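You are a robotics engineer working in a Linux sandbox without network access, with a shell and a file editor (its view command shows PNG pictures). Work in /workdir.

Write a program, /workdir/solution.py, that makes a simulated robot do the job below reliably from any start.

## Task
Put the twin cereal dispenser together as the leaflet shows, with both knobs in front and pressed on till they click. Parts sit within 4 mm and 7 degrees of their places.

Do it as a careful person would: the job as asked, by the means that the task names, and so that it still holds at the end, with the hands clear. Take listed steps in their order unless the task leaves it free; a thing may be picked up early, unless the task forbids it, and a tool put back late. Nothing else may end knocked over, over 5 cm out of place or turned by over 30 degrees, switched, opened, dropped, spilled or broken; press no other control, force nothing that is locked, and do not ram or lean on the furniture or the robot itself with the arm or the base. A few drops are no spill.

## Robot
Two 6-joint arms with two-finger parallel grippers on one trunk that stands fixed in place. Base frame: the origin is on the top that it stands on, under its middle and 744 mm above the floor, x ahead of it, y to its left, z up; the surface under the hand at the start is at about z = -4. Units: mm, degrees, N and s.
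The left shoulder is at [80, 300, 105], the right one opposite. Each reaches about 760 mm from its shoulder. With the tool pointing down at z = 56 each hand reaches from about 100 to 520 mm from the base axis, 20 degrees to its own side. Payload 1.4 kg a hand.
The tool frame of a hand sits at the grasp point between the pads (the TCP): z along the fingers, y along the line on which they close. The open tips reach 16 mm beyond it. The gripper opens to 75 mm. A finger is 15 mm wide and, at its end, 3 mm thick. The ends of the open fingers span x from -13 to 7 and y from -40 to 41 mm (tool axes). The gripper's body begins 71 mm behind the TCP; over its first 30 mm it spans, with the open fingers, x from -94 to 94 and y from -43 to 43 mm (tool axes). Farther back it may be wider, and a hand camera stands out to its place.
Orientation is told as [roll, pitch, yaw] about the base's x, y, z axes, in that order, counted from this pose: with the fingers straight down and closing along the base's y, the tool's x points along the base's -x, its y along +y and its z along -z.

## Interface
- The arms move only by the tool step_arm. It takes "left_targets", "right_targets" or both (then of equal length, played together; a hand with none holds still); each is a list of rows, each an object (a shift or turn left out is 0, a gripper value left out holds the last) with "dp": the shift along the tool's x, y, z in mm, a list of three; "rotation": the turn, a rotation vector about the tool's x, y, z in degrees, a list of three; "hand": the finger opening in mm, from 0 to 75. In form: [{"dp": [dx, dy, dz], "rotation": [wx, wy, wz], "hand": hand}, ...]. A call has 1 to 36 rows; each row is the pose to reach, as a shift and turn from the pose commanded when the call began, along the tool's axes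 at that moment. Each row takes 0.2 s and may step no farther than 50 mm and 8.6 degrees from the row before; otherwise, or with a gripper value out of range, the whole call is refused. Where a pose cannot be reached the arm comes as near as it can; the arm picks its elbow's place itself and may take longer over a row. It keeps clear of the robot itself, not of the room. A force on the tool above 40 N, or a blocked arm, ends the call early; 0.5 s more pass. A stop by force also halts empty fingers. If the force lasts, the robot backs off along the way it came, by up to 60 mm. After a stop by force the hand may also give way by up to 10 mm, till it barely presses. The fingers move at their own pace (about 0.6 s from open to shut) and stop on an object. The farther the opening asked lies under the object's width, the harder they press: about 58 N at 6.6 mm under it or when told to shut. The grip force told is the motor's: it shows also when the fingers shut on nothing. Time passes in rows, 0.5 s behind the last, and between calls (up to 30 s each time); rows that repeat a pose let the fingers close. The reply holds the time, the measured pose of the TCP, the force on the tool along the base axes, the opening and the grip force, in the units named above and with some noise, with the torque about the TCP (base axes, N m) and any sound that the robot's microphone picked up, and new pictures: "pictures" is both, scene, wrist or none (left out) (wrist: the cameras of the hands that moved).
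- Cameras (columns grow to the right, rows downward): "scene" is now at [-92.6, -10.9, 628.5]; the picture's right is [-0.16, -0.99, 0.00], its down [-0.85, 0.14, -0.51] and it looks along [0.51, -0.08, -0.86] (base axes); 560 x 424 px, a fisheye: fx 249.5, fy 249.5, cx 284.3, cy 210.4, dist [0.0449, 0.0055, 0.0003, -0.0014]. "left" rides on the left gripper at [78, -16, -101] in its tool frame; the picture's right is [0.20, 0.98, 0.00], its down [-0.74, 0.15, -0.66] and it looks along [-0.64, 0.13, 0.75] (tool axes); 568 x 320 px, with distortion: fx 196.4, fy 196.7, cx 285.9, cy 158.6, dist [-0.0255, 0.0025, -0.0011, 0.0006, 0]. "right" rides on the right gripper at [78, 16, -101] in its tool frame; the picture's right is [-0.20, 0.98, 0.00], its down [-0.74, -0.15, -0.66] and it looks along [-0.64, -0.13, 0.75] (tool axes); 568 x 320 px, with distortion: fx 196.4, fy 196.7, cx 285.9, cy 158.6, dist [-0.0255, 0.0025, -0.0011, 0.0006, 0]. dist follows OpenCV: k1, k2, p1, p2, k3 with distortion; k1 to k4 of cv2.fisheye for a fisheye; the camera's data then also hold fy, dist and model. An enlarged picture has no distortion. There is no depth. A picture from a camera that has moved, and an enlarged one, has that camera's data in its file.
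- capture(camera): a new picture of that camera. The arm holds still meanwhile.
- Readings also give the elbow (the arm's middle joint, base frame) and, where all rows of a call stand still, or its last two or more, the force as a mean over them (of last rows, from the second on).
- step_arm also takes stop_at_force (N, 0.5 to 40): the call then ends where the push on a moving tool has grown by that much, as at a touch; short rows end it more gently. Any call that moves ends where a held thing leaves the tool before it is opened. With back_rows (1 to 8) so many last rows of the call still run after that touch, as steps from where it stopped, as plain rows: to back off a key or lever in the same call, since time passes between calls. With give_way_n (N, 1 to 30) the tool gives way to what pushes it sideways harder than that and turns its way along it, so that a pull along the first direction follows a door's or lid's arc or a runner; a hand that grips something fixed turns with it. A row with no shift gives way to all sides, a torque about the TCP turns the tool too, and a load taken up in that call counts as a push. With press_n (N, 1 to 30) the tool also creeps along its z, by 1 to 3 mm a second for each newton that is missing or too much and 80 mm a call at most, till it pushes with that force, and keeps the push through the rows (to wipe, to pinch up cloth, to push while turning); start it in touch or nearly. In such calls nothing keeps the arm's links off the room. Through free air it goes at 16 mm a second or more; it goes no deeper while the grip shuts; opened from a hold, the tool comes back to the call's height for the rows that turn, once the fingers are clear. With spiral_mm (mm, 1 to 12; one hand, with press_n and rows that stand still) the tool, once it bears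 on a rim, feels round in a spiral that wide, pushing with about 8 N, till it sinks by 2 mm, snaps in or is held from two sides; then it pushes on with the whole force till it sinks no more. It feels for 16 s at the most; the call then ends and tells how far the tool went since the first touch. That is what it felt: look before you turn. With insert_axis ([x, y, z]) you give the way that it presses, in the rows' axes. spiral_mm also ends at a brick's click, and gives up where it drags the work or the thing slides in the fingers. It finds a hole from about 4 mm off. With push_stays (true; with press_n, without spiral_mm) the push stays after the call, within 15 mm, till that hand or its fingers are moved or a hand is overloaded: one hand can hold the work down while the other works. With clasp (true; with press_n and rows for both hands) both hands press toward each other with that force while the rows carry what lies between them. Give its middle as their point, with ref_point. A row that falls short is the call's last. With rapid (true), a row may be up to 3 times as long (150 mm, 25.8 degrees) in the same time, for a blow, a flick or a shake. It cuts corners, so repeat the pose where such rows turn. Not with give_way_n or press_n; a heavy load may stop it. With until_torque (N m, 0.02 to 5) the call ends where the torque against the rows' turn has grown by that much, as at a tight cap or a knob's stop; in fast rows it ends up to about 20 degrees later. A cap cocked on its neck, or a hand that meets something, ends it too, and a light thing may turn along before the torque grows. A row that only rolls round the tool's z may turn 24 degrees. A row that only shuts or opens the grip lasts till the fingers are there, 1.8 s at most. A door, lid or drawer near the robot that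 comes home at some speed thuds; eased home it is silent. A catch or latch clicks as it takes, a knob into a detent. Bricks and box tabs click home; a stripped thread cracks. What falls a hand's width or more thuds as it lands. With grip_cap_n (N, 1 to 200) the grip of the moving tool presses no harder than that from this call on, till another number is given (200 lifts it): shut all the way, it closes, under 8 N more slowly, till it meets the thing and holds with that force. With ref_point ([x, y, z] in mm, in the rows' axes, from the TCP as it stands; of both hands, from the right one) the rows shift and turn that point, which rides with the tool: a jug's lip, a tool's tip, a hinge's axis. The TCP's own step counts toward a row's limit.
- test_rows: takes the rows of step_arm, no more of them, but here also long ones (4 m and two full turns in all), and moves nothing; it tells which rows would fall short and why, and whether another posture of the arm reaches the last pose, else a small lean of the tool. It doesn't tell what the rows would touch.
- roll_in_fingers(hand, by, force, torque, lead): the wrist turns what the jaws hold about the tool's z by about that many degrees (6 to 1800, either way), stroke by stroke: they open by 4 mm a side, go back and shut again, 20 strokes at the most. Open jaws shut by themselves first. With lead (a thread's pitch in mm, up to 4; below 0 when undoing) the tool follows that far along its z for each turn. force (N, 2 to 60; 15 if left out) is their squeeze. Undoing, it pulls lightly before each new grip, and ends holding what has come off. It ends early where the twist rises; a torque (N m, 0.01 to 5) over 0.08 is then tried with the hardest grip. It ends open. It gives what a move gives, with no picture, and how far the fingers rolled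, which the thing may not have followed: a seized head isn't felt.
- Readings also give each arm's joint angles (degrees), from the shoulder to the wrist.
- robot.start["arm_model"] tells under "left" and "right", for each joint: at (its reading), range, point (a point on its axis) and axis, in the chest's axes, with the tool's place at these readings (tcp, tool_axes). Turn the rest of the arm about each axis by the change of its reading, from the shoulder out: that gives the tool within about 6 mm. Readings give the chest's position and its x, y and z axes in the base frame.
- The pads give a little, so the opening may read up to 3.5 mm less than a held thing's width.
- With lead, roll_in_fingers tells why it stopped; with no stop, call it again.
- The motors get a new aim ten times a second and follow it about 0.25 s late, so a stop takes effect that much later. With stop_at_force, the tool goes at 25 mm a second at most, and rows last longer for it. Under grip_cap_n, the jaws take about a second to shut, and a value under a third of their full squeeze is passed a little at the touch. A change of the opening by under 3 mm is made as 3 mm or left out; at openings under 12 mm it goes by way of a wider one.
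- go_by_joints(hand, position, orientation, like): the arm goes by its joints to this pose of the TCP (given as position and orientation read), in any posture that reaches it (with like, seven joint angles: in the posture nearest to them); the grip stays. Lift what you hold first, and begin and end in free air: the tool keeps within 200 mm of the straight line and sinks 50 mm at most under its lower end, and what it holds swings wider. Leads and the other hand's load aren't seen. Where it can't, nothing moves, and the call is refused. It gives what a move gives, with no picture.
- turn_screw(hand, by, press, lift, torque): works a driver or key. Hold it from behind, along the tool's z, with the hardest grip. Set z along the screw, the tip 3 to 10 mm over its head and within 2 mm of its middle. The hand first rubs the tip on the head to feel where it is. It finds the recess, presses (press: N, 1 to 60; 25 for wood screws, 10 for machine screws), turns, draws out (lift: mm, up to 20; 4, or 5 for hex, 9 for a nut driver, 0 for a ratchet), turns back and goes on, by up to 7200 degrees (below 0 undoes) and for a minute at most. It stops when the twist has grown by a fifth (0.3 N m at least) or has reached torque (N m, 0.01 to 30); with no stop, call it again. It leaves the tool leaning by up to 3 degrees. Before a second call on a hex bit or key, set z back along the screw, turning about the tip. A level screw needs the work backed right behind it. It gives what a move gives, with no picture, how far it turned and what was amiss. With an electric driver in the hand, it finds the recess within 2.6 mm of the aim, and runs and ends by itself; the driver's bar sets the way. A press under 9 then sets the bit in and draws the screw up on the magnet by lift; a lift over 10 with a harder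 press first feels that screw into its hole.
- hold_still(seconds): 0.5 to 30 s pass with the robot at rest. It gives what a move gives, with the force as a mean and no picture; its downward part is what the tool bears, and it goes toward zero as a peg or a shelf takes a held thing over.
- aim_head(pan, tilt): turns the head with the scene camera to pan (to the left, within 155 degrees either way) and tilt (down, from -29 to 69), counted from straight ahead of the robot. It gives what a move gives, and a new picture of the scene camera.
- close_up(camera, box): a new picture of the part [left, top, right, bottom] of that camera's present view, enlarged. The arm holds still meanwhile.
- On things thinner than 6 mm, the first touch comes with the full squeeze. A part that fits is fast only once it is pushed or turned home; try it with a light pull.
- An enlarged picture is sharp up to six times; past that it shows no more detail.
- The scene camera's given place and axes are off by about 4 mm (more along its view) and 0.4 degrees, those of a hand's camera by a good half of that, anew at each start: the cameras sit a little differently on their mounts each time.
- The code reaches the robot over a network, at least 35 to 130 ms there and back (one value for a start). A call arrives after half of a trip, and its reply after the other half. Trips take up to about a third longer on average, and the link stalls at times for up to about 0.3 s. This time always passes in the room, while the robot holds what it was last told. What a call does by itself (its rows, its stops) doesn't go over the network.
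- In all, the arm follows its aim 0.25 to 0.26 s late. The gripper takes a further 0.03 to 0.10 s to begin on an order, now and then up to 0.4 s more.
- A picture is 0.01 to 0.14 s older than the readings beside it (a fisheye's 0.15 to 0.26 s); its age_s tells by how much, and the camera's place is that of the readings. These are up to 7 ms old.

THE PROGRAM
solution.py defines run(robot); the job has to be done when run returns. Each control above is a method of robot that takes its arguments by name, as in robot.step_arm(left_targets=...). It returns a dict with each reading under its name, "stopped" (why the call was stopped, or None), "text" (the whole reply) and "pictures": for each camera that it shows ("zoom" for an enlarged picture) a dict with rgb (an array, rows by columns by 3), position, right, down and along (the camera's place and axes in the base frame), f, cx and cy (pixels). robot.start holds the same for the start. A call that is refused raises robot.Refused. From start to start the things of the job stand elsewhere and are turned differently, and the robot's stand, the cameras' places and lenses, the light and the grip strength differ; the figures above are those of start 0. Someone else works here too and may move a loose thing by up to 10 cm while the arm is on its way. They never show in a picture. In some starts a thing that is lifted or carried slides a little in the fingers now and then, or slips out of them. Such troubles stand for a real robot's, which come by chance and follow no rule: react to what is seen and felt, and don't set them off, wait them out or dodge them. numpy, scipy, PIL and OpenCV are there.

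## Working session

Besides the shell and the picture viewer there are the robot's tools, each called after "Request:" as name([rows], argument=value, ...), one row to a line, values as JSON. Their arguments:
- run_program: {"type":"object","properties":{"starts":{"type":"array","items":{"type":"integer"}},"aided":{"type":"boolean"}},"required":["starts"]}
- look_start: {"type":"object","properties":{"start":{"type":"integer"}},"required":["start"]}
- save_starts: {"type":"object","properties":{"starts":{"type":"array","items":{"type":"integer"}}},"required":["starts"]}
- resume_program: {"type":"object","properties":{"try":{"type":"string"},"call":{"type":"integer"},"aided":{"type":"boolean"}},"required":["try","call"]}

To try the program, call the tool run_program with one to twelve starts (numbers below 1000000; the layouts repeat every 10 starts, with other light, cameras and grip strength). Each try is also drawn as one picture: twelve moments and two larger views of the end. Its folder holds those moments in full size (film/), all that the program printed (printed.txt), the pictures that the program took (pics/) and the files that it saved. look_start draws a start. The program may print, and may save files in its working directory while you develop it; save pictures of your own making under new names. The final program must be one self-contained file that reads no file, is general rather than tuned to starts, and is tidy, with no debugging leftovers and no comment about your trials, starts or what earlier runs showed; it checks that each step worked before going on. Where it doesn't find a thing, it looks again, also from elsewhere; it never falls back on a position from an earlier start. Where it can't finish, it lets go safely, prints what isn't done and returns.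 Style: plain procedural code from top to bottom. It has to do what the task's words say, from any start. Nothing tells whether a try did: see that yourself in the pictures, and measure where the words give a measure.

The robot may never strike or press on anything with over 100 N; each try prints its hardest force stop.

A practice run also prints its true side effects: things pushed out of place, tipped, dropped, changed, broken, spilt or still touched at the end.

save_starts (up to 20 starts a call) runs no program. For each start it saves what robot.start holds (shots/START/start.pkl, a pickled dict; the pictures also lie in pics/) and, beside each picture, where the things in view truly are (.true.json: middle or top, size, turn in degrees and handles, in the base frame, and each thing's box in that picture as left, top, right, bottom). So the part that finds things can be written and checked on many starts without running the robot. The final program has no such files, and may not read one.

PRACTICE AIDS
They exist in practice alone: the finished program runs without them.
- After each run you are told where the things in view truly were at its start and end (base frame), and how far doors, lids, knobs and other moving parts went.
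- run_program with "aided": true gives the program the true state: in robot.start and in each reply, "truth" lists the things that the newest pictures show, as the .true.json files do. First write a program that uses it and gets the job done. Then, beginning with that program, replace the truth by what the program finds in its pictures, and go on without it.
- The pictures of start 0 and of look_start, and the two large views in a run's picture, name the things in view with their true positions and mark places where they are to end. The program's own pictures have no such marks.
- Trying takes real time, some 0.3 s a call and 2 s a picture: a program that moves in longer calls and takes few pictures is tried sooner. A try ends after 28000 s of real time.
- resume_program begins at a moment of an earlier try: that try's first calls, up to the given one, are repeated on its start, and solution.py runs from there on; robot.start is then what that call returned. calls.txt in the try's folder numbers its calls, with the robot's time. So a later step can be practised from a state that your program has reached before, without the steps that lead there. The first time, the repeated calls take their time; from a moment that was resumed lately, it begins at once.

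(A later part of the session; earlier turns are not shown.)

```bash
cd /workdir; cat src/h_plan.py src/i_move.py
```

```text
# ---------------------------------------------------------------- planning

FAR = 40.0
STAND_OFF = 45.0
LIFT = 30.0
JOINT_MARGIN = 6.0
SEATS = {'chute': ('stand', [(x, y, 95) for x, y in HOLES]), 'wheel': ('chute', [(0, 0, 45.25)]),
         'knob': ('wheel', [(-47, 0, 0)]), 'hopper': ('chute', [(0, 0, 54)]), 'lid': ('hopper', [(0, 0, 143)])}
SEAT_DEPTH = {'chute': 18.5, 'wheel': 37.0, 'knob': 16.5, 'hopper': 8.0, 'lid': 7.0}
# Ways to hold a part: its width, the point that the fingers aim at, how far their tips pass
# that point along x and z, the tool's headings, and its least and greatest lean.
GRIPS = {'chute': [(58, (0, 0, 42), (8, 0, 6), (0, 90), (-180, 179))]
         + [(3.3, (-14, y, 56), (0, 0, 8), (0, 90), (-10, 11)) for y in (-27.4, 27.4)],
         'wheel': [(25, (0, 0, 18.5), (11, 0, 11), (0, 180), (-15, 58))],
         'knob': [(38.4, (0, 0, 0), (3, 0, 7), (0, 180), (-180, 179)), (24, (0, 0, 0), (5, 0, 5), (90, 270), (-30, 29)),
                  (44.0, (1, 0, 0), (3, 0, 7), (150, 210, 330, 390), (-40, 41))],
         'hopper': [(3.5, (0, y, 144), (14, 0, 14), (0,), (-15, 64)) for y in (-53.5, 53.5)]
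         + [(64.8, (0, 0, 4), (-12, 0, 4), (0,), (-232.5, -89))],
         'lid': [(25.6, (0, 0, 27), (7, 0, 7), (0, -30, 30), (-15, 58))]}
USUAL_LEAN = {'chute': 25, 'wheel': 25, 'knob': 45, 'hopper': 45, 'lid': 45}


def transformed(poses, points):
    return points @ poses[..., :3, :3].swapaxes(-1, -2) + poses[..., None, :3, 3]


def distance_to(shape, poses, points):
    """Least distance, up to FAR, of each set of points from a shape at one pose or at one pose each."""
    local = transformed(np.linalg.inv(poses), points)
    near = ((local > shape['corners'].min(0) - FAR) & (local < shape['corners'].max(0) + FAR)).all(-1)
    distance = np.full(near.shape, FAR)
    distance[near] = -depth_in(shape['solids'], local[near])
    return distance.min(-1)


def clearances(job, arm, postures, gap, spared=None):
    """For each posture, how near the arm and its load come to the table, to the arm itself and to each other thing."""
    links = link_poses(arm['side'], np.atleast_2d(postures))
    parts = [arm['hand']['shape']['surface']]
    parts += [finger['shape']['surface'] + [0, sign * gap / 2, 0] for finger, sign in zip(arm['fingers'], (1, -1))]
    if arm['load'] is not None and arm['load'] is not spared:
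        parts.append(apply(arm['load']['T'], arm['load']['shape']['surface']))
    hand = transformed(links[:, 6], np.vstack(parts))
    points = np.concatenate([hand] + [transformed(links[:, k], arm['links'][k]['shape']['surface']) for k in (2, 3)], 1)
    distances = [points[..., 2].min(1)] + [distance_to(arm['links'][k]['shape'], links[:, k], hand) - 8 for k in (0, 1)]
    low, high = points.min(1) - FAR, points.max(1) + FAR
    for frame in job['things'] + job['fixtures'] + limbs(job['arms'][OTHER[arm['side']]]):
        corners = extent(frame, 0)
        near = ((corners.max(0) > low) & (corners.min(0) < high)).all(1)
        distances.append(np.full(len(links), FAR))
        if near.any() and frame is not spared and frame is not arm['load']:
            distances[-1][near] = distance_to(frame['shape'], where(frame), points[near])
    return np.transpose(distances)


def steps(start, goal, size):
    return np.linspace(start, goal, 2 + int(norm(goal - start) / size))[1:]


def steps_along(route, size):
    return np.vstack([steps(a, b, size) for a, b in zip(route, route[1:])])


def shortened(route, is_free, margin):
    """Leaves out the corners of a route, or pulls them in, as far as the way stays free."""
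    for share in (0.6, 0.4, 0.25):
        for k in range(len(route) - 2, 0, -1):
            before, corner, after = route[k - 1:k + 2]
            if is_free(before, after, margin):
                del route[k]
                continue
            nearest = min(steps(before, after, 5), key=lambda posture: norm(posture - corner))
            corner = corner + share * (nearest - corner)
            if is_free(before, corner, margin) and is_free(corner, after, margin):
                route[k] = corner
    return route


def find_route(job, arm, goal):
    """Postures that lead to the goal and, but for the very ends, keep as clear of things as can be; or None."""
    ends = np.array([arm['posture'], goal])
    at_ends, least_room = clearances(job, arm, ends, arm['gap']), min(0, joint_room(ends).min() - 1)

    def is_free(a, b, margin):
        postures = steps(a, b, margin / 6)
        from_ends = norm(postures[:, None] - ends, axis=2, keepdims=True)
        needed = np.minimum(margin, (np.minimum(at_ends, 15) - 3 + margin / 30 * from_ends).min(1))
        thirds = (slice(k, None, 3) for k in range(min(3, len(postures))))
        return joint_room(postures).min() > least_room and all(
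            (clearances(job, arm, postures[third], arm['gap']) > needed[third]).all() for third in thirds)

    trees = [[[end]] for end in ends]
    for margin, attempt in itertools.product((25, 18, 12, 8), range(300)):
        if attempt == 0 and is_free(*ends, margin):
            return steps(*ends, 3)
        grown, other = trees[attempt % 2], trees[1 - attempt % 2]
        branch = grown[job['dice'].integers(len(grown))]
        via = job['dice'].uniform(0, 0.8) * (ends.mean(0) - branch[-1]) + job['dice'].normal([0, -15, -8, 0, 0, 0], 16)
        via = branch[-1] + job['dice'].uniform(0.1, 1) * via
        if joint_room(via) > JOINT_MARGIN and abs(via[4]) < 70 and is_free(branch[-1], via, margin):
            grown.append(branch + [via])
            for partner in sorted(other, key=lambda path: len(path) + norm(path[-1] - via) / 20)[:3]:
                if is_free(via, partner[-1], margin):
                    route = (grown[-1] + partner[::-1])[::-1 if attempt % 2 else 1]
                    return steps_along(shortened(route, is_free, margin), 3)
    return None


def effort(job, arm, route):
    """Grows with how far and how high a route carries the hand, and with how near it comes to things."""
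    nearness = np.maximum(0, 25 - clearances(job, arm, route, arm['gap']).min(1))
    return (forward(arm['side'], route)[:, 2, 3] + 12 * nearness).sum()


def is_assembled(job, thing):
    return any(frame is job['stand'] for frame in lineage(thing))


def free_seats(job, kind):
    """Seats that wait for a part of this kind, as frames on the part that takes it."""
    holder_kind, spots = SEATS[kind]
    seats = [make_frame(pose(spot, [-rotvec(holder['T'])[0] if kind == 'knob' else 0, 0, 0]), holder)
             for holder in job['things'] if holder['kind'] == holder_kind and is_assembled(job, holder)
             for spot in spots]
    fitted = [where(thing)[:3, 3] for thing in job['things'] if thing['kind'] == kind and is_assembled(job, thing)]
    return [seat for seat in seats if all(norm(where(seat)[:3, 3] - spot) > 40 for spot in fitted)]


def off_seat(kind, seat, distance):
    """The part's pose so far before its seat: in front of it for a knob, else above."""
    return where(seat) @ pose([-distance, 0, 0] if kind == 'knob' else [0, 0, distance])


def grasps(kind):
    """Tool poses on a part in its own axes, each with its width and with how unusual it is."""
    for width, aim, beyond, headings, leans in GRIPS[kind]:
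        for heading, lean in itertools.product(headings, np.arange(*leans, 2.5)):
            way = rot([0, -lean, 0]) @ [0, 0, -1]
            tool = tool_pose(aim + beyond * way / abs(way).max(), 0, lean) @ pose([0, 0, -15])
            oddness = abs(lean - USUAL_LEAN[kind]) + max(0, heading - 30) + abs(width - GRIPS[kind][0][0])
            yield pose(turn=[0, 0, heading]) @ tool, width, oddness


GRASPS = {kind: [np.array(column) for column in zip(*grasps(kind))] for kind in GRIPS}


def backed_off(tools, distance, upwards=1.5):
    """Tool poses drawn back along the fingers and upwards, but not along the line on which they close."""
    way = np.array([0, 0, upwards]) - tools[..., :3, 2] - upwards * tools[..., 2:3, 1] * tools[..., :3, 1]
    result = tools.copy()
    result[..., :3, 3] += distance * way / norm(way, axis=-1, keepdims=True)
    return result


def ways_to_hold(job, arm, kind, seat):
    """For each grasp of a part at a seat or on a spot: the postures there and next to it, and a merit."""
    tools, _, oddness = GRASPS[kind]
    at = where(seat) @ tools
    before = off_seat(kind, seat, SEAT_DEPTH[kind] + 20) @ tools if seat['parent'] else pose([0, 0, LIFT]) @ at
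    drawn_back = backed_off(at, STAND_OFF, 0.2 if seat['parent'] else 1.5)
    postures = joints_for(arm['side'], np.stack([at, drawn_back, before], axis=1))
    room = np.minimum(joint_room(motor_angles(arm, postures)) + [2, 6, 6], 78 - abs(postures[..., 4])).min(1)
    lowest = transformed(at, np.vstack([limb['shape']['corners'] for limb in limbs(arm)[4:]]))[..., 2].min(1)
    merit = np.minimum(room, 14) - 0.01 * abs(postures[:, 0, 4:]).sum(1) - (0.15 if seat['parent'] else 0.01) * oddness
    turn = inv(job['stand']['T']) @ where(seat)
    turned_round = kind not in ROUND and turn[2, 2] > 0.9 and abs(bearing(turn[:, 0])) > 180 / len(SYMMETRIES[kind])
    merit += seat.get('worth', 0) - 10 * turned_round
    for posture in job['tried']:
        merit -= 4 * (norm(postures[:, 0] - posture, axis=1) < 12)
    usable = (room > JOINT_MARGIN - 1) & (lowest > 3.5) & (oddness < (45 if seat['parent'] else np.inf))
    return {'arm': arm, 'seat': seat, 'postures': postures, 'merit': np.where(usable, merit, -np.inf),
            'free': {}, 'refusals': {}}


def free_room(job, thing, end, k):
    """How much room the open hand has with grasp k at one end of a part's way."""
    if k not in end['free']:
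        gap = min(75, GRASPS[thing['kind']][1][k] + 16)
        allowance = 6 if end['seat']['parent'] else 0
        end['free'][k] = clearances(job, end['arm'], end['postures'][k], gap, thing).min() + allowance
    return end['free'][k]


def refusals_at(job, end, k):
    if k not in end['refusals']:
        end['refusals'][k] = refusals(job, end['arm'], end['postures'][k])
    return end['refusals'][k]


def plan_transfer(job, thing, origin, ends):
    """The arm, grasp and end that leave most room at both ends of a part's way, or None."""
    kind, best = thing['kind'], None
    starts = [ways_to_hold(job, arm, kind, make_frame(origin @ turn))
              for arm in job['arms'].values() for turn in SYMMETRIES[kind]]
    pairs = [(start, end) for start in starts for end in ends if start['arm'] is end['arm']]
    merits = np.array([start['merit'] + end['merit'] - 14 for start, end in pairs])
    for pair, k in np.argwhere(np.isfinite(merits))[np.argsort(-merits[np.isfinite(merits)])]:
        (start, end), merit = pairs[pair], merits[pair, k]
        if best and merit <= best['merit'] + 0.5:
            break
        if any(free_room(job, thing, one, k) < 3.5 for one in (start, end)):
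            continue
        merit -= max(0, (7 if kind in ROUND else 14) - min(start['free'][k], end['free'][k]))
        for one in (start, end):
            if merit > (best['merit'] if best else -np.inf):
                merit -= refusals_at(job, one, k) if refusals_at(job, one, k) < 12 else np.inf
        if merit > (best['merit'] if best else -np.inf):
            best = {'merit': merit, 'thing': thing, 'arm': end['arm'], 'grasp': k,
                    'origin': start['seat']['T'], 'postures': start['postures'][k], 'seat': end['seat']}
    return best


def ends_at(job, kind, seat):
    return [ways_to_hold(job, arm, kind, seat) for arm in job['arms'].values()]


def free_spots(job, thing):
    """Random poses in which a part can rest on the table, well away from everything else."""
    rests = RESTS[thing['kind']]
    others = [frame for frame in job['things'] + job['fixtures'] if frame is not thing]
    for x, y, heading in job['dice'].uniform((140, -380, -180), (500, 500, 180), (4000, 3)):
        T = pose([x, y, 0], [0, 0, heading]) @ rests[job['dice'].integers(len(rests) + 1) % len(rests)]
        surface = apply(T, thing['shape']['surface'])
        if all(distance_to(other['shape'], where(other), surface) > 38 for other in others):
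            yield make_frame(T)


def plan_next_move(job, thing, seat):
    """Takes a part straight to its seat if that goes well, else to a spot from which fewer moves lead there."""
    ends, spots = ends_at(job, thing['kind'], seat), free_spots(job, thing)
    for good_enough in (5, -3, -11, -20, -40, -60):
        plan = plan_transfer(job, thing, thing['T'], ends)
        if plan and plan['merit'] > good_enough:
            break
        stops = [(spot, plan_transfer(job, thing, spot['T'], ends)) for spot in itertools.islice(spots, 90)]
        for spot, onward in stops:
            if onward:
                ends += ends_at(job, thing['kind'], dict(spot, worth=onward['merit'] - 18))
    return plan


def spot_for_load(job, arm):
    """A free spot on which the hand can put its load down, at best so that it can go on from there to a seat."""
    thing, options = arm['load'], []
    seated = ends_at(job, thing['kind'], free_seats(job, thing['kind'])[0])
    for spot in free_spots(job, thing):
        end, k = ways_to_hold(job, arm, thing['kind'], spot), thing['grasp']
        if np.isfinite(end['merit'][k]) and free_room(job, thing, end, k) > 3.5 and not refusals_at(job, end, k):
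            onward = plan_transfer(job, thing, spot['T'], seated)
            options.append((end['merit'][k] + (onward['merit'] if onward else -20), spot['T']))
        if len(options) > 15:
            break
    if not options:
        raise Setback(f"there is no room to put the {thing['kind']} down")
    return max(options, key=lambda option: option[0])[1]

# ---------------------------------------------------------------- moving

# How many degrees each joint trails its command, and how many N m bend it by a radian.
FRICTION = np.array([0.28, 0.7, 0.75, 0.58, 0.38, 0.3])
STIFFNESS = np.array([80.0, 80, 80, 10, 10, 10])
LEEWAY = ((0, 0, 0), (-5, 5, 0), (-5, -5, 0), (-16, 0, 0), (0, 16, 0), (0, -16, 0))


def rows_for(arm, commands):
    changes = [offset(forward(arm['side'], arm['command']), T) for T in forward(arm['side'], commands)]
    return [{'dp': change[:3].tolist(), 'rotation': change[3:].tolist()} for change in changes]


def short_rows(reply):
    """Numbers of the rows that, as a reply tells, fall short."""
    listed = re.search(r'row ([\d, ]+) \(row', reply['text'])
    return [int(number) for number in listed[1].split(',')] if listed else []


def refusals(job, arm, postures):
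    """How many poses on and next to the ways from the first posture to the others lie too near the robot's body."""
    postures = np.vstack([postures, (postures[0] + postures[1:]) / 2])
    tools = forward(arm['side'], motor_angles(arm, postures) + arm['sag'])
    if transformed(tools, arm['hand']['shape']['corners'])[..., 0].min() > 180:
        return 0
    goals = joints_for(arm['side'], np.array([pose(shift) @ T for T in tools for shift in LEEWAY]))
    commands = np.vstack([np.linspace(arm['command'], goals[0], 7)[1:], goals])
    try:
        reply = call(job, 'test_rows', **{arm['side'] + '_targets': rows_for(arm, commands)})
    except job['robot'].Refused:
        return len(goals)
    return sum(row > 6 for row in short_rows(reply))


def shy_away(job, arm):
    """Takes a hand a little away from the robot's body, next to which it cannot move freely."""
    T = arm['hand']['T']
    way = min((np.array([T[0, 3] - 60, T[1, 3] - y, 40]) for y in (-300, 0, 300)), key=norm)
    call(job, 'step_arm', **{arm['side'] + '_targets': [{'dp': (15 * way @ T[:3, :3] / norm(way)).tolist()}]})


def play(job, arm, commands, gap=None, most_lag=np.inf):
    """Sends the motors through these angles; eases off and gives up where they lag behind by more than so much."""
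    side, commands = arm['side'], steps_along([arm['command'], *np.clip(commands, *LIMITS.T)], 3.2)
    for chunk in np.array_split(commands, 1 + len(commands) // 32):
        rows = rows_for(arm, chunk)
        if gap is not None:
            rows[0]['hand'] = float(min(gap, 75))
        reply = call(job, 'step_arm', **{side + '_targets': rows})
        if "meet the robot's body" in reply['text']:
            shy_away(job, arm)
        if reply['stopped'] or short_rows(reply):
            arm.update(command=arm['angles'], adrift=True)
            raise Setback(f"the {side} arm stopped: {reply['stopped'] or 'out of reach'}")
        arm['command'] = chunk[-1]
        if abs(arm['command'] - arm['angles']).max() > most_lag:
            play(job, arm, [arm['angles']])
            arm['sag'] = np.zeros(6)
            raise Setback(f'something is in the way of the {side} arm')


def follow(job, arm, postures, gap=None):
    """Moves through postures, leading each joint by its friction and its sag."""
    angles = motor_angles(arm, np.array(postures))
    commands, way = [], np.zeros(6)
    for before, after in zip([arm['angles'], *angles], angles):
        way = np.where(abs(after - before) > 1e-6, np.sign(after - before), way)
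        commands.append(after + arm['sag'] + way * FRICTION)
    play(job, arm, commands, gap, 8)


def anchor(job, arm):
    """Makes the commanded pose known again, which it is not at the start and after a stop."""
    T = forward(arm['side'], arm['command'])
    orientation = Rotation.from_matrix(T[:3, :3] @ DOWN).as_euler('xyz', degrees=True)
    call(job, 'go_by_joints', hand=arm['side'], position=T[:3, 3].tolist(), orientation=orientation.tolist())
    arm['adrift'] = False


def travel(job, arm, goal, gap=None):
    """Takes an arm through free air to a posture, by a short and low way if it carries something."""
    routes = [find_route(job, arm, goal) for _ in range(1 if arm['load'] is None else 8)]
    routes = [route for route in routes if route is not None]
    if not routes:
        raise Setback(f"there is no free way for the {arm['side']} arm")
    follow(job, arm, min(routes, key=lambda route: effort(job, arm, route)), gap)
    if arm['adrift']:
        anchor(job, arm)
    arm['sag'] += 0.7 * np.clip(goal - arm['posture'], -3, 3)


def park(job, arm):
    """Takes an arm up and out of the head's view of the table."""
    goal = joints_for(arm['side'], tool_pose([280, BASE[arm['side']][1], 440], 0, 82))
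    if norm(goal - arm['posture']) > 8:
        travel(job, arm, goal)


def park_both(job):
    for arm in sorted(job['arms'].values(), key=lambda arm: job['dice'].random()):
        park(job, arm)


def straight(arm, start, goal, size):
    """Postures along a straight way of the tool, both ends included, as far as it is within reach."""
    change = offset(start, goal)
    count = 1 + int(max(norm(change[:3]) / size, norm(change[3:]) / 2))
    postures = joints_for(arm['side'], np.array([moved(start, change * k / count) for k in range(count + 1)]))
    postures = postures[joint_room(motor_angles(arm, postures)) > -2]
    if len(postures) < 2:
        raise Setback(f"the {arm['side']} arm does not reach far enough")
    return postures


def glide(job, arm, start, goal, tolerance):
    """Runs up to the goal, each joint always the same way, till the readings say that it is there."""
    postures = straight(arm, start, goal, 3.5)
    way = postures[-1] - postures[0]
    run_up = np.copysign(np.maximum(abs(way), 0.5), way + 0.05)
    postures -= np.linspace(1, 0, len(postures))[:, None] * (run_up - way)
    line = (goal - start)[:3, 3]
    point = np.zeros(3) if arm['load'] is None else arm['load']['T'][:3, 3]
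    for attempt in range(8):
        follow(job, arm, [postures[0], *postures])
        arm['sag'] += (0.5 if attempt else 0.9) * np.clip(postures[-1] - arm['posture'], -1.5, 1.5)
        miss = (apply(goal, point) - apply(arm['hand']['T'], point)) / (1 + attempt / 8)
        if norm(np.cross(miss, line)) < tolerance * norm(line) and norm(miss) < max(tolerance, 1.3):
            return


def go_on(job, arm, shift, size=2.0):
    """Shifts the tool from where it is, keeping the lead that the motors have now."""
    angles = motor_angles(arm, straight(arm, arm['hand']['T'], pose(shift) @ arm['hand']['T'], size))
    play(job, arm, angles[1:] + arm['command'] - angles[0])


def lead_for_force(arm, point, force):
    """How far the motors have to be led so that this point of the tool pushes with this force."""
    links = link_poses(arm['side'], arm['posture'])
    return np.degrees(np.cross(joint_axes(links), point - links[:6, :3, 3]) @ force / 1000 / STIFFNESS)


def move_to(job, arm, goal, size=5.0):
    follow(job, arm, straight(arm, arm['hand']['T'], goal, size)[1:])


def set_gap(job, arm, gap):
    play(job, arm, [arm['command']] * 2, gap)


def watch(job, arm, target, distances, rises):
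    """Takes a hand's camera where it sees the target, so far off and so steeply, and otherwise than the others do."""
    side, best = arm['side'], (-np.inf, None)
    mount = job['cameras'][side]['camera']['T'][:3, 3]
    eyes = np.array([where(job['cameras'][name]['camera'])[:3, 3] for name in ('scene', OTHER[side])])
    others, cloud = job['things'] + limbs(job['arms'][OTHER[side]]), box(*[(-25, 0, 25)] * 3)
    for _ in range(120):
        aside, distance, rise = job['dice'].uniform(*np.transpose([(-45, 45), distances, rises]))
        heading = bearing(target - BASE[side]) + aside
        sight = (rot([0, 0, heading]) @ rot([0, rise, 0]))[:, 0]
        eye = target - distance * sight
        posture = joints_for(side, tool_pose(eye, heading + 0.4 * mount[1], 64 - rise) @ pose(-mount))
        at_ease = joint_room(posture) > 10 and abs(posture[4]) < 60 and abs(posture[0] - heading) < 80
        if at_ease and clearances(job, arm, posture, 75).min() > 30:
            links = link_poses(side, posture)[[0, 1, 2, 3, 6, 6]]
            own = [make_frame(T, None, limb['shape']) for limb, T in zip(limbs(arm), links)]
            covered = np.any([hidden(frame, target - 70 * sight + cloud, eye, 0) for frame in others], axis=0).mean()
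            in_the_way = np.any([hidden(frame, target + 2 * cloud, eyes[0], 10) for frame in own], axis=0).mean()
            crosswise = norm(np.cross(sight, target - eyes), axis=1) / norm(target - eyes, axis=1)
            merit = 0.5 * crosswise.sum() - covered - in_the_way - distance / 1000 - abs(posture[4]) / 600
            best = max(best, (merit, posture), key=lambda option: option[0])
    if best[1] is None or find_route(job, arm, best[1]) is None:
        return False
    travel(job, arm, best[1], 75)
    return True
```

```bash
cd /workdir; cat src/j_job.py
```

```text
# ---------------------------------------------------------------- the job

# How far a part may be shifted and turned from where it is thought to be: in the hand, and in its seat.
HELD = {'chute': [2, 0.7, 3.5, 0.7, 2.5, 0.7], 'wheel': [2, 0.7, 3.5, 3, 2.5, 0.7], 'knob': [2, 0.7, 3.5, 3, 1.5, 0.4],
        'hopper': [3, 2, 3.5, 1.5, 2, 0.7], 'lid': [2, 0.7, 3.5, 0.7, 2.5, 2]}
SEATED = {'stand': [1, 1, 0, 0, 0, 0.5], 'chute': [0.8, 0.8, 0.4, 0.5, 0.5, 1.2],
          'wheel': [1.2, 0.5, 0.4, 10, 0.7, 0.7], 'knob': [2, 0.4, 0.4, 10, 1, 1],
          'hopper': [1, 1, 1, 1, 1, 1.5], 'lid': [1.5, 1.5, 1.5, 1.5, 1.5, 1.5]}
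WELL_SEEN = {'chute': 0.38, 'wheel': 0.45, 'knob': 0.33, 'hopper': 0.45, 'lid': 0.47}
NUDGES = ((0.0, 0), (0.0, 0), (-1.6, 0), (1.6, 0), (0, 1.5), (0, -1.5), (-3.2, 0), (3.2, 0))


def loose_parts(job, kind=None):
    return [thing for thing in job['things'] if not is_assembled(job, thing) and kind in (None, thing['kind'])]


def missing(job, kind):
    return 2 - sum(thing['kind'] == kind for thing in job['things'])


def forget(job, thing):
    job['things'] = [other for other in job['things'] if other is not thing]


def distrust(job, thing):
    """Has a thing sought anew, with a bias against the place where it seemed to be."""
    thing['distrusted'] = True
    job['doubtful'].append(middle(thing))


def seek_stand(job):
    """Finds the stand; gives how far above the table it seems to be."""
    found = search(dict(job, things=loose_parts(job)), survey(job), 'scene', 'stand', 1, RESTS['stand'])
    if not found:
        raise Setback('the stand is not to be seen')
    job['stand'].update(found[0], T=pose([0, 0, -found[0]['T'][2, 3]]) @ found[0]['T'])
    return found[0]['T'][2, 3]


def seek_parts(job, name, views, tumbled=True):
    """Seeks the missing parts in a camera's views; small ones that were dropped also on the flat tops."""
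    for kind in ('chute', 'wheel', 'hopper', 'lid', 'knob'):
        if missing(job, kind):
            job['things'] += search(job, views, name, kind, missing(job, kind), RESTS[kind][:None if tumbled else 1],
                                    (0, *SHELVES) if kind in job['dropped'] and kind != 'hopper' else (0,))


def aim_head(job, pan, tilt):
    picture = call(job, 'aim_head', pan=pan, tilt=tilt)['pictures']['scene']
    job['cameras']['scene'] = make_view(picture, make_frame(pose([0, 0, 8]) @ told_pose(picture)))
    return take_view(job, 'scene')


def fence_in(job):
    """Keeps the arms off the walls at the table's ends, and off what stands at its back."""
    T, near, right, left = table_outline(job, [aim_head(job, pan, 45) for pan in (-90, 90)])
    note('table', bearing(T[:, 0]), near, right, left)
    wall = make_shape([box((0, 1000), (-1500, 1500), (0, 1200))], 300)
    job['walls'] = [make_frame(T @ pose(turn=[0, 0, heading]) @ pose([distance, 0, 0]), None, wall)
                    for heading, distance in ((0, near + 670), (-90, -right - 10), (90, left - 10))]
    job['fixtures'] += job['walls']


def correct_walls(job, thing):
    """Sets back a wall that a part seems to lie in by a little."""
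    for wall in job['walls']:
        depth = apply(inv(wall['T']) @ where(thing), thing['shape']['corners'])[:, 0].max()
        if 0 < depth < 25:
            wall['T'] = wall['T'] @ pose([depth, 0, 0])


def find_everything(job, pan):
    """Finds the stand and the parts from the head, and levels the head's camera on them."""
    head, job['things'] = aim_head(job, pan, 55)['camera'], []
    head['T'] = pose([0, 0, -seek_stand(job)]) @ head['T']
    job['things'].append(job['stand'])
    seek_parts(job, 'scene', survey(job), False)
    free = [(head, [0, 0, 3, 0.4, 0.4, 0.4])] + [(thing, [4, 4, 0, 0, 0, 2]) for thing in job['things']]
    for _ in range(4):
        fit([thing['view'] for thing in job['things']], job['things'], free, everything(job), 0)
    seek_parts(job, 'scene', survey(job), False)


def is_still_there(job, thing):
    """Looks at a thing from the head, unless most of it is hidden from there."""
    wide = job['cameras']['scene']
    if len(visible_edges(wide, thing, everything(job))[0]) <= 0.35 * len(visible_edges(wide, thing)[0]):
        return True
    return best_fit(job, take_view(job, 'scene', extent(thing, 12)), thing, [thing['T']], 3, 5) > RECOGNISED


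def check_stand(job):
    if not is_still_there(job, job['stand']):
        park_both(job)
        seek_stand(job)


def take_stock(job, kind):
    """Checks that all is where it was, and seeks what is not: a part of this kind also with the hands' cameras."""
    park_both(job)
    for thing in loose_parts(job):
        if thing.get('distrusted') or not is_still_there(job, thing):
            forget(job, thing)
    check_stand(job)
    if len(job['things']) <= 2 * len(SEATS):
        seek_parts(job, 'scene', survey(job))
    for y, x in itertools.product((-330, -90, 150, 390, 600), (480, 260)):
        arm = job['arms']['left' if y > 0 else 'right']
        if not loose_parts(job, kind) and watch(job, arm, np.array([x, y, 0]), (280, 400), (50, 80)):
            seek_parts(job, arm['side'], [take_view(job, arm['side'])])
            park(job, arm)


def calibrate(job, arm):
    """Learns where the hand's camera sits and how far the arm is from its readings."""
    side, stand = arm['side'], job['stand']
    camera, front = job['cameras'][side]['camera'], apply(stand['T'], [-40, 0, 60])
    for rise in (47, 22):
        if not any(watch(job, arm, front, (350 - 7 * slack, 350 + 7 * slack), (rise - slack, rise + slack))
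                   for slack in (7, 16, 26)):
            raise Setback(f'the {side} hand cannot look at the stand')
        view = take_view(job, side, apply(arm['hand']['T'], box((-20, 8), (-55, 55), (-25, 20))))
        fit([view], arm['fingers'], [(camera, [2.5, 2.5, 3.5, 0.15, 0.15, 0.15])], arm['fingers'], 120)
        view = take_view(job, side)
        if not sum(measure(job, [view], [(stand, np.zeros(6))], tries, 0.38) for tries in (300, 400)):
            raise Setback('the stand is not where it was')


def get_ready(job):
    """Raises the hands, finds the things and tunes both arms to what the head sees."""
    fence_in(job)
    for arm in job['arms'].values():
        move_to(job, arm, tool_pose(arm['hand']['T'][:3, 3] + [0, 0, 110], 0, 30), 15)
    for pan in (10, 0, 20, 5):
        try:
            park_both(job)
            find_everything(job, pan)
            vs_truth(job)
            for arm in job['arms'].values():
                calibrate(job, arm)
                park(job, arm)
            return
        except Setback as setback:
            note('SETBACK', setback)
            print(f'Looking again: {setback}.')
    raise Failure('the stand could not be made out')


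def look_at_part(job, arm, thing, from_afar):
    """Measures a loose part from the hand; once the head has found it there twice, a poor fit close by will do."""
    views = [take_view(job, arm['side'], extent(thing, 14))]
    if from_afar and 'dist' not in views[0]:
        views.append(take_view(job, arm['side']))
    subjects, enough = [(thing, on_table(thing['T'], 3, 5))], WELL_SEEN[thing['kind']]
    if measure(job, views, subjects, enough=enough):
        return
    confirmed = any(norm(middle(thing) - point) < 10 for point in job['doubtful'])
    if not (confirmed and measure(job, views, subjects, 0, 0.6 * enough)):
        raise Setback(f"a {thing['kind']} is not where it was")


def has_hold_of(arm, thing):
    return max(thing['width'] - 5, 1.2) < arm['gap'] < thing['width'] + 3


def grip(job, arm, thing, grasp):
    """Takes the open fingers round the part, looking on the way, and shuts them."""
    for start, end in ((STAND_OFF, 25), (25, 0), (12, 0), (12, 0)):
        look_at_part(job, arm, thing, start == STAND_OFF)
        tool = where(thing) @ grasp
        if norm(offset(tool, arm['hand']['T'])[:3]) < 2:
            break
        glide(job, arm, backed_off(tool, start), backed_off(tool, end), 3 if end else 1.3)
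    set_gap(job, arm, 0)
    if not has_hold_of(arm, thing):
        raise Setback(f"the fingers did not get hold of the {thing['kind']}")
    arm['load'] = thing
    thing.update(parent=arm['hand'], T=inv(moved(grasp, offset(tool, arm['hand']['T']) * [1, 0, 1, 0, 1, 0])))


def look_at_load(job, arm):
    thing = arm['load']
    view = take_view(job, arm['side'], extent(thing, 10))
    if not any(measure(job, [view], [(thing, doubt * np.array(HELD[thing['kind']]))]) for doubt in (1, 2.5)):
        raise Setback(f"the {thing['kind']} is not to be seen in the hand")


def draw_back(job, arm, distance):
    """Lifts the held part, or draws it to the front if it is a knob up at its shaft."""
    T = where(arm['load'])
    way = -T[:3, 0] if arm['load']['kind'] == 'knob' and T[2, 3] > SHELVES[1] + 21 else np.eye(3)[2]
    move_to(job, arm, pose(distance * way) @ arm['hand']['T'])


def pick(job, plan):
    """Goes to a part, grips and lifts it, and sees how it lies in the hand."""
    arm, thing = plan['arm'], plan['thing']
    grasp, width, _ = (column[plan['grasp']] for column in GRASPS[thing['kind']])
    thing.update(T=plan['origin'], grasp=plan['grasp'], width=width)
    travel(job, arm, plan['postures'][1], width + 17)
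    try:
        grip(job, arm, thing, grasp)
    except Setback:
        if not arm['adrift']:
            distrust(job, thing)
        set_gap(job, arm, width + 17)
        move_to(job, arm, backed_off(arm['hand']['T'], 30))
        raise
    draw_back(job, arm, LIFT)
    look_at_load(job, arm)


def cameras_on(job, arm, seat):
    """Brings a free hand's camera to bear on a seat, if it can; gives the cameras that look at it."""
    watching = any(watch(job, arm, where(seat)[:3, 3], (240, far), (0, 35)) for far in (360, 480))
    note('watching', watching, arm['posture'].round())
    return ['scene', arm['side']] if watching else ['scene']


def views_of_seat(job, thing, seat, cameras):
    mouth = apply(off_seat(thing['kind'], seat, SEAT_DEPTH[thing['kind']]), box(*[(-55, 55)] * 3))
    return [take_view(job, name, np.vstack([mouth, extent(thing, 6)])) for name in cameras]


def holders_of(seat):
    return [(holder, SEATED[holder['kind']]) for holder in lineage(seat['parent'])]


def look_at_seat(job, thing, seat, cameras):
    """Measures a held part and what it is to sit on; gives how it lies to its seat, whose roll follows a round part."""
    views, spread = views_of_seat(job, thing, seat, cameras), np.array(HELD[thing['kind']])
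    if not any(measure(job, views, [(thing, doubt * spread)] + holders_of(seat)) for doubt in (1, 2.5)):
        raise Setback(f"the {thing['kind']} is not to be seen at its seat")
    if not any(likeness(job, view, holder) > RECOGNISED for holder in lineage(seat['parent']) for view in views):
        raise Setback('the dispenser is not where it was')
    if thing['kind'] in ROUND:
        seat['T'] = seat['T'] @ pose(turn=[offset(where(seat), where(thing))[3], 0, 0])
    return offset(where(seat), where(thing))


def check_seat(job, thing, seat, cameras):
    """Takes a part that was let go as seated, unless the pictures show it askew or not at all."""
    kind, views, fits = thing['kind'], views_of_seat(job, thing, seat, cameras), []
    thing.update(T=seat['T'], parent=seat['parent'])
    measure(job, views, holders_of(seat)[::-1] + [(thing, SEATED[kind])])
    for change in [np.zeros(6), *job['dice'].normal([0, 0, 4, 0, 0, 0], 4.5, (5, 6))]:
        thing['T'] = moved(seat['T'], change)
        for spread in ([4] * 6, [2] * 6) if fits else (SEATED[kind],):
            found, _ = fit(views, [thing], [(thing, spread)], everything(job), 60)
        fits.append((found[0] - (0.06 if fits else 0), offset(seat['T'], thing['T'])))
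    share, miss = max(fits, key=lambda result: result[0])
    note('seated', kind, miss, fits[0][0], max(f[0] for f in fits[1:]))
    in_place = share > SEEN and norm(miss[:3]) < 4 and norm(miss[4 if kind in ROUND else 3:]) < 3.5
    if not ('snap' in job['heard'] if kind == 'knob' else in_place):
        thing.update(T=moved(where(seat), miss), parent=None)
        raise Setback(f'the {kind} does not sit in its place')
    thing['T'] = moved(seat['T'], miss * ([1, 0, 0, 1, 0, 0] if kind in ROUND else [1, 1, 0, 0, 0, 1]))


def line_up(job, arm, thing, seat, aside, cameras):
    """Brings the held part just before its seat, and so far aside, till the pictures show it there."""
    kind = thing['kind']
    for attempt in range(10):
        distance = SEAT_DEPTH[kind] + (4 if attempt else 11)
        start, goal = (off_seat(kind, seat, d) @ pose(aside) @ inv(thing['T']) for d in (distance + 9, distance))
        glide(job, arm, start, goal, 0.5 if attempt else 2)
        look_at_seat(job, thing, seat, cameras)
        miss = offset(off_seat(kind, seat, SEAT_DEPTH[kind] + 4) @ pose(aside), where(thing))
        note('line_up', kind, miss)
        sideways = np.delete(miss[:3], 0 if kind == 'knob' else 2)
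        if max(norm(sideways) / 0.7, norm(miss[:3]) / 2.2, norm(miss[3:]) / 1.2) < max(1, attempt / 3):
            return
    raise Setback(f'the {kind} cannot be lined up')


def let_go(job, arm, holder):
    thing, arm['load'] = arm['load'], None
    attach(thing, holder)
    play(job, arm, [arm['angles'] + arm['sag']])
    set_gap(job, arm, thing['width'] + 12)
    move_to(job, arm, backed_off(arm['hand']['T'], STAND_OFF, 0.2 if holder else 1.5))


def press_on(job, arm, knob):
    """Pushes the knob ever harder, and downwards too so that the stand stays put; tells whether it clicked."""
    rest, start = arm['angles'] + arm['sag'], where(knob)[:3, 3]
    for force in range(6, 35, 2):
        if 'snap' in job['heard'] or norm(where(knob)[:3, 3] - start) > 15 or norm(arm['force']) > 35:
            break
        push = job['stand']['T'][:3, :3] @ [force, 0, -min(0.9 * force, 18)]
        play(job, arm, [rest + lead_for_force(arm, start, push)] * 3)
        note('press', force, where(knob)[:3, 3] - start, arm['force'])
    play(job, arm, steps(arm['command'], rest, 1))
    return 'snap' in job['heard']


def insert(job, arm, thing, seat, cameras):
    """Lines the part up and puts it in; where it does not go in, tries again a little aside."""
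    kind = thing['kind']
    axis = 0 if kind == 'knob' else 2
    for nudge in NUDGES:
        line_up(job, arm, thing, seat, np.insert(nudge, axis, 0) + [0, 0, 0.6], cameras)
        checkpoint(job, 'lined')
        job['heard'] = ''
        go_on(job, arm, (where(seat) - off_seat(kind, seat, SEAT_DEPTH[kind] + 9))[:3, 3])
        note('down', kind, offset(where(seat), where(thing)), arm['force'])
        short = abs(look_at_seat(job, thing, seat, cameras)[axis])
        note('short', short)
        if press_on(job, arm, thing) if kind == 'knob' and short < 11 else short < 3.8:
            return
        draw_back(job, arm, SEAT_DEPTH[kind] + 15 - short)
    raise Setback(f'the {kind} does not go in')


def place(job, plan):
    """Carries the held part to its seat and puts it in, with the other hand's camera looking on."""
    arm, thing, seat = plan['arm'], plan['thing'], plan['seat']
    kind = thing['kind']
    travel(job, arm, joints_for(arm['side'], off_seat(kind, seat, SEAT_DEPTH[kind] + 22) @ inv(thing['T'])))
    cameras = [arm['side']] + cameras_on(job, job['arms'][OTHER[arm['side']]], seat)
    look_at_seat(job, thing, seat, cameras)
    insert(job, arm, thing, seat, cameras)
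    let_go(job, arm, seat['parent'])
    check_seat(job, thing, seat, cameras)


def put_down(job, arm, spot):
    thing = arm['load']
    travel(job, arm, joints_for(arm['side'], pose([0, 0, LIFT]) @ spot @ inv(thing['T'])))
    measure(job, [take_view(job, arm['side'])], [(thing, HELD[thing['kind']])])
    glide(job, arm, *(pose([0, 0, height]) @ spot @ inv(thing['T']) for height in (25, 10)), 2)
    go_on(job, arm, [0, 0, -15])
    let_go(job, arm, None)
    thing['T'] = spot


def install(job, kind):
    """Takes one more part of this kind a step nearer to its seat."""
    for _ in range(3):
        take_stock(job, kind)
        if loose_parts(job, kind):
            break
        job['doubtful'] = []
    else:
        raise Failure(f'no loose {kind} is to be found')
    seat = free_seats(job, kind)[0]
    side = apply(inv(job['stand']['T']), where(seat)[:3, 3])[1]
    thing = max(loose_parts(job, kind), key=lambda thing: side * thing['T'][1, 3])
    correct_walls(job, thing)
    plan = plan_next_move(job, thing, seat)
    if plan is None:
        distrust(job, thing)
        raise Setback(f'a {kind} lies so that no hand can take it')
    note('plan', kind, plan['arm']['side'], plan['merit'], np.degrees(np.arccos(-GRASPS[kind][0][plan['grasp']][2, 2])), thing['T'][:2, 3].round(), where(plan['seat'])[:3, 3].round())
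    job['tried'].append(plan['postures'][0])
    pick(job, plan)
    if plan['seat']['parent']:
        place(job, plan)
    else:
        put_down(job, plan['arm'], plan['seat']['T'])


def free_hand(job, arm):
    """Puts down what the hand still holds; if that has slipped out, draws the hand away from it."""
    thing = arm['load']
    if thing is None:
        return
    if has_hold_of(arm, thing):
        if clearances(job, arm, arm['posture'], arm['gap']).min() < 3:
            draw_back(job, arm, SEAT_DEPTH[thing['kind']] + 10)
        check_stand(job)
        put_down(job, arm, spot_for_load(job, arm))
        forget(job, thing)
        return
    arm['load'], away = None, backed_off(arm['hand']['T'], 30)
    attach(thing, None)
    job['dropped'].append(thing['kind'])
    seats = [seat for seat in free_seats(job, thing['kind']) if norm(offset(where(seat), thing['T'])[:2]) < 25]
    if not seats:
        forget(job, thing)
    if clearances(job, arm, joints_for(arm['side'], away), 12, thing).min() > 10:
        set_gap(job, arm, arm['gap'] + 12)
        move_to(job, arm, away)
    for seat in seats:
        park_both(job)
        check_seat(job, thing, seat, cameras_on(job, arm, seat))


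def assemble(job, kind):
    """Seats both parts of a kind, beginning anew after a setback."""
    job['tried'] = []
    for _ in range(18):
        try:
            for arm in job['arms'].values():
                free_hand(job, arm)
            checkpoint(job, kind)
            if free_seats(job, kind):
                install(job, kind)
        except (Setback, job['robot'].Refused) as setback:
            note('SETBACK', setback)
            print(f'Trying again: {setback}.')
            call(job, 'hold_still', seconds=2)
        if not free_seats(job, kind):
            return
    raise Failure(f'a {kind} could not be seated')


def run(robot):
    job = make_job(robot)
    to_do = list(SEATS)
    try:
        get_ready(job)
        while to_do:
            assemble(job, to_do[0])
            to_do.pop(0)
    except (Failure, Setback, robot.Refused) as trouble:
        note('SETBACK final', trouble)
        print(f"Not done: the {'s, '.join(to_do)}s, as {trouble}.")
    for step, arm in itertools.product((free_hand, park), job['arms'].values()):
        try:
            step(job, arm)
        except (Setback, robot.Refused) as trouble:
            print(f"The {arm['side']} hand is not clear: {trouble}.")
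```

```bash
cd /workdir; cat tools/dv.py; cat tools/mk.sh; cat dev/m0.py dev/m6.py dev/wrap.py; cat tools/n.sh; free -g; nproc
```

```text
import pickle,sys,glob,json,time
sys.path.insert(0,'/workdir/tools')
from mont import mont
from PIL import Image
for f in sorted(glob.glob('/workdir/src/*.py')): exec(compile(open(f).read(),f,'exec'))
np.set_printoptions(precision=2,suppress=True,linewidth=200,floatmode='fixed',sign=' ')
def rundir(n): return glob.glob("/workdir/runs/"+("%03d_start%d"%n if isinstance(n,tuple) else f"{int(n):03d}_*"))[0]
def load(n): return pickle.load(open(rundir(n)+'/log.pkl','rb'))
def picfile(f):
    c=json.load(open(f[:-4]+'.json'));c['rgb']=np.array(Image.open(f).convert('RGB'));return c
def draw(view,frames,blockers=(),s=1.0,gamma=.8,crop=None):
    im=cv2.resize(np.asarray(view['rgb']),None,fx=s,fy=s,interpolation=cv2.INTER_CUBIC)
    im=(255*(im/255)**gamma).astype(np.uint8)
    allp=[]
    for fr in frames:
        P,px,n,o=visible_edges(view,fr,blockers)
        for p,oo in zip(px,o):
            q=(p+.5)*s-.5;allp.append(q)
            cv2.circle(im,(int(round(q[0]*16)),int(round(q[1]*16))),14,(0,255,255) if oo else (255,0,255),-1,cv2.LINE_AA,4)
    if crop and allp:
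        c=((np.min(allp,0)+np.max(allp,0))/2).astype(int);x0=max(0,c[0]-crop[0]//2);y0=max(0,c[1]-crop[1]//2)
        im=im[y0:y0+crop[1],x0:x0+crop[0]]
    return im
def read(r,h): return pose(r[h+'_position'],Rotation.from_euler('xyz',r[h+'_orientation'],degrees=True).as_matrix()@DOWN)
def plot(series,W=500,H=330,lines=True):
    im=np.full((H,W,3),255,np.uint8);A=np.vstack([np.c_[x,y] for x,y in series]);lo,hi=A.min(0),A.max(0)+1e-6
    cols=[(255,0,0),(0,150,0),(0,0,255),(200,120,0),(150,0,150),(0,150,150)]
    for k,(x,y) in enumerate(series):
        P=((np.c_[x,y]-lo)/(hi-lo)*[W-20,40-H]+[10,H-20]).astype(np.int32)
        if lines: cv2.polylines(im,[P],False,cols[k%6],1,cv2.LINE_AA)
        for p in P: cv2.circle(im,tuple(int(v) for v in p),2,cols[k%6],-1)
    cv2.putText(im,f'x {lo[0]:.1f}..{hi[0]:.1f} y {lo[1]:.1f}..{hi[1]:.1f}',(20,H-4),0,.45,(0,0,0))
    return im
import types,re
_w=open('/workdir/dev/wrap.py').read();exec(_w[_w.index('def snap'):_w.index('def checkpoint')])
def mkjob(L): return make_job(types.SimpleNamespace(start=L['start']))
def unpack(job,f,when='after'):
    restore(job,f[when])
    return [make_view(dict(v,rgb=cv2.imdecode(v['jpg'],1)),job['cameras'][v['cam']]['camera']) for v in f['views']]
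def showfits(run,ns,out='v/a.png',cols=2,s=1.4,when='after',gamma=.6,raw=False):
    L=load(run);job=mkjob(L);ims=[]
    for n in ns:
        f=[f for f in L['fits'] if f['n']==n][-1]
        for v in unpack(job,f,when): ims.append(draw(v,[] if raw else job['things'],everything(job),s=s*(.8 if v['size'][1]>400 else 1),gamma=gamma))
    mont(ims,out,cols)
def wrapped(a,p=360.): return (a+p/2)%p-p/2
#!/bin/bash
# mk.sh main.py [rundir call]
cd /workdir; cat src/*.py > /tmp/sol.py
grep -q '^def run(' /tmp/sol.py && echo "final_run=run" >> /tmp/sol.py
cat dev/wrap.py >> /tmp/sol.py
if [ -n "$2" ]; then python3 -c "
import pickle,base64
L=pickle.load(open('runs/$2/log.pkl','rb'))
print('STATE,CAMS=pickle.loads(base64.b64decode(%r))'%base64.b64encode(pickle.dumps((L['ck'][$3],{n:dict(p,rgb=None,size=p['rgb'].shape[:2]) for n,p in L['start']['pictures'].items()}))))" >> /tmp/sol.py; fi
cat $1 >> /tmp/sol.py; python3 -c "exec(open('/tmp/sol.py').read())" && cp /tmp/sol.py solution.py
def dev_run(robot): final_run(robot)
def dev_run(robot):
    job=resume(robot);job['walls']=job['fixtures'][3:];job['dropped']=list(SEATS)
    for kind in SEATS:
        if free_seats(job,kind): assemble(job,kind)
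    park_both(job)

# ======== DEV
def wrapped(a,p=360.): return (a+p/2)%p-p/2
import pickle,time,traceback,base64,os
np.set_printoptions(precision=2,suppress=True,linewidth=200)
DEV=dict(n=0,t=0,log=[],notes=[],fits=[],ck={},truth=None)
def note(*a):
    DEV['notes'].append('%d %.0fs '%(DEV['n'],DEV['t'])+' '.join('%.2f'%x if isinstance(x,float) else str(x) for x in a))
_call=call
def call(job,control,**k):
    DEV['n']+=1;r=_call(job,control,**k);DEV['t']=r.get('time',DEV['t']);DEV['job']=job
    for p in r.get('pictures',{}).values(): p['n']=DEV['n']
    DEV['log'].append((DEV['n'],control,k,{a:b for a,b in r.items() if a!='pictures'},{h:dict(command=a['command'],angles=a['angles'],sag=a['sag'].copy(),errors=a['errors'].copy()) for h,a in job['arms'].items()}))
    extra={a:b for a,b in r.items() if 'sound' in a or 'heard' in a}
    if r['stopped'] or extra: note('REPLY',control,r['stopped'],extra)
    return r
def snap(job):
    ev=everything(job);ix=lambda f:next((i for i,g in enumerate(ev) if g is f),None)
    return dict(things=[{**{k:v for k,v in t.items() if k not in('shape','view','parent','seat')},'parent':ix(t['parent'])} for t in job['things']],
        arms={h:{k:(ix(v) if k=='load' else np.copy(v) if isinstance(v,np.ndarray) else v) for k,v in a.items() if k not in('hand','fingers','links')} for h,a in job['arms'].items()},
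        cams={n:v['camera']['T'] for n,v in job['cameras'].items()},fix=[(f['T'],f['shape']['bodies']) for f in job['fixtures']])
def restore(job,s):
    job['things']=[dict(t,shape=SHAPES[t['kind']]) for t in s['things']];ev=everything(job)
    for t in job['things']: t['parent']=None if t['parent'] is None else ev[t['parent']]
    job['stand']=next((t for t in job['things'] if t['kind']=='stand'),job['stand'])
    for h,a in job['arms'].items():
        a.update({k:np.copy(v) if isinstance(v,np.ndarray) else v for k,v in s['arms'][h].items()});a['load']=None if a['load'] is None else ev[a['load']];place_arm(a)
    for n,T in s['cams'].items(): job['cameras'][n]['camera']['T']=T
    job['fixtures']=[make_frame(T,None,make_shape(b,200)) for T,b in s['fix']]
def checkpoint(job,name): DEV['ck'][DEV['n']]=snap(job);note('CHECKPOINT',name)
def packview(job,v):
    return dict({k:v[k] for k in('f','fy','cx','cy','dist','model','n') if k in v},cam=next(n for n,c in job['cameras'].items() if c['camera'] is v['camera']),jpg=cv2.imencode('.jpg',np.asarray(v['rgb']),[1,96])[1])
_measure=measure
def measure(job,views,subjects,*a,**k):
    s0=snap(job);H={h:x['hand']['T'] for h,x in job['arms'].items()};T0=subjects[0][0]['T']
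    ok=_measure(job,views,subjects,*a,**k)
    DEV['fits'].append(dict(n=DEV['n'],views=[packview(job,v) for v in views],before=s0,after=snap(job),subjects=[(next((i for i,t in enumerate(job['things']) if t is f),None),sp) for f,sp in subjects],ok=ok))
    note('  measure',subjects[0][0]['kind'],ok,float(DEV['found'][0]),'d',offset(T0,subjects[0][0]['T']).round(1),*[(h[0]+str(offset(H[h],x['hand']['T']).round(1))) for h,x in job['arms'].items() if x['hand']['T'] is not H[h]])
    return ok
_fit=fit
def fit(views,frames,free,*a,**k):
    T0=free[0][0]['T'];r=_fit(views,frames,free,*a,**k);DEV['found']=r[0]
    if free[0][0]['shape'] is None: note('  camfit',r[0],offset(T0,free[0][0]['T']))
    return r
_best_fit=best_fit
def best_fit(job,view,thing,*a):
    r=_best_fit(job,view,thing,*a)
    if view.get('n')==DEV['n']: note('  best_fit',thing['kind'],float(r),thing['T'][:3,3].round(),round(bearing(thing['T'][:,0])),thing['T'][2,:3].round())
    return r
_glide=glide
def glide(job,arm,start,goal,tol):
    n=DEV['n'];_glide(job,arm,start,goal,tol);note('  glide',DEV['n']-n,(arm['hand']['T']-goal)[:3,3],'sag',arm['sag'])
_set_gap=set_gap
def set_gap(job,arm,gap,*a,**k):
    _set_gap(job,arm,gap,*a,**k);note('  gap',gap,arm['gap'])
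def vs_truth(job):
    for t in job['robot'].start.get('truth',[])[:11]:
        n=t['name'].split()[-1];G=pose(t['centre'][:2]+[RESTS[n][0][2,3]],[0,0,t['yaw']+90])@pose([9.4 if n=='wheel' else 0,0,0])
        e=min((offset(G,where(x)) for x in job['things'] if x['kind']==n),key=lambda e:norm(e[:3]),default=None)
        if e is None or norm(e[:3])>14 or abs(wrapped(e[5],period(n,RESTS[n][0])))>6: note('WRONG',n,t['centre'],e)
def run(robot):
    t0=time.time()
    try: dev_run(robot)
    except Exception: note('EXC',traceback.format_exc()[-900:])
    finally:
        note('real %.0f cpu %.0f'%(time.time()-t0,time.process_time()))
        open('notes.txt','w').write('\n'.join(DEV['notes'])+'\n')
        pickle.dump(dict(start=DEV.get('start',robot.start),**{k:DEV[k] for k in('log','fits','ck')}),open('log.pkl','wb'))
        print('\n'.join(l for l in DEV['notes'] if any(w in l for w in('EXC','WRONG')))[-700:])
import types
def resume(robot):
    st=robot.start;robot_=types.SimpleNamespace(start=dict(st,pictures={n:dict(p,rgb=np.zeros(p['size']+(3,),np.uint8)) for n,p in CAMS.items()}))
    DEV['start']=robot_.start;job=make_job(robot_);job['robot']=robot;restore(job,STATE);take_readings(job,st);return job
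#!/bin/bash
cut -c1-170 /workdir/runs/$1*/notes.txt | sed 's/  */ /g;s/\[ /[/g' | grep -v "${2:-zzzz}"
               total        used        free      shared  buff/cache   available
Mem:               3           0           3           0           0           3
Swap:              0           0           0
2
```

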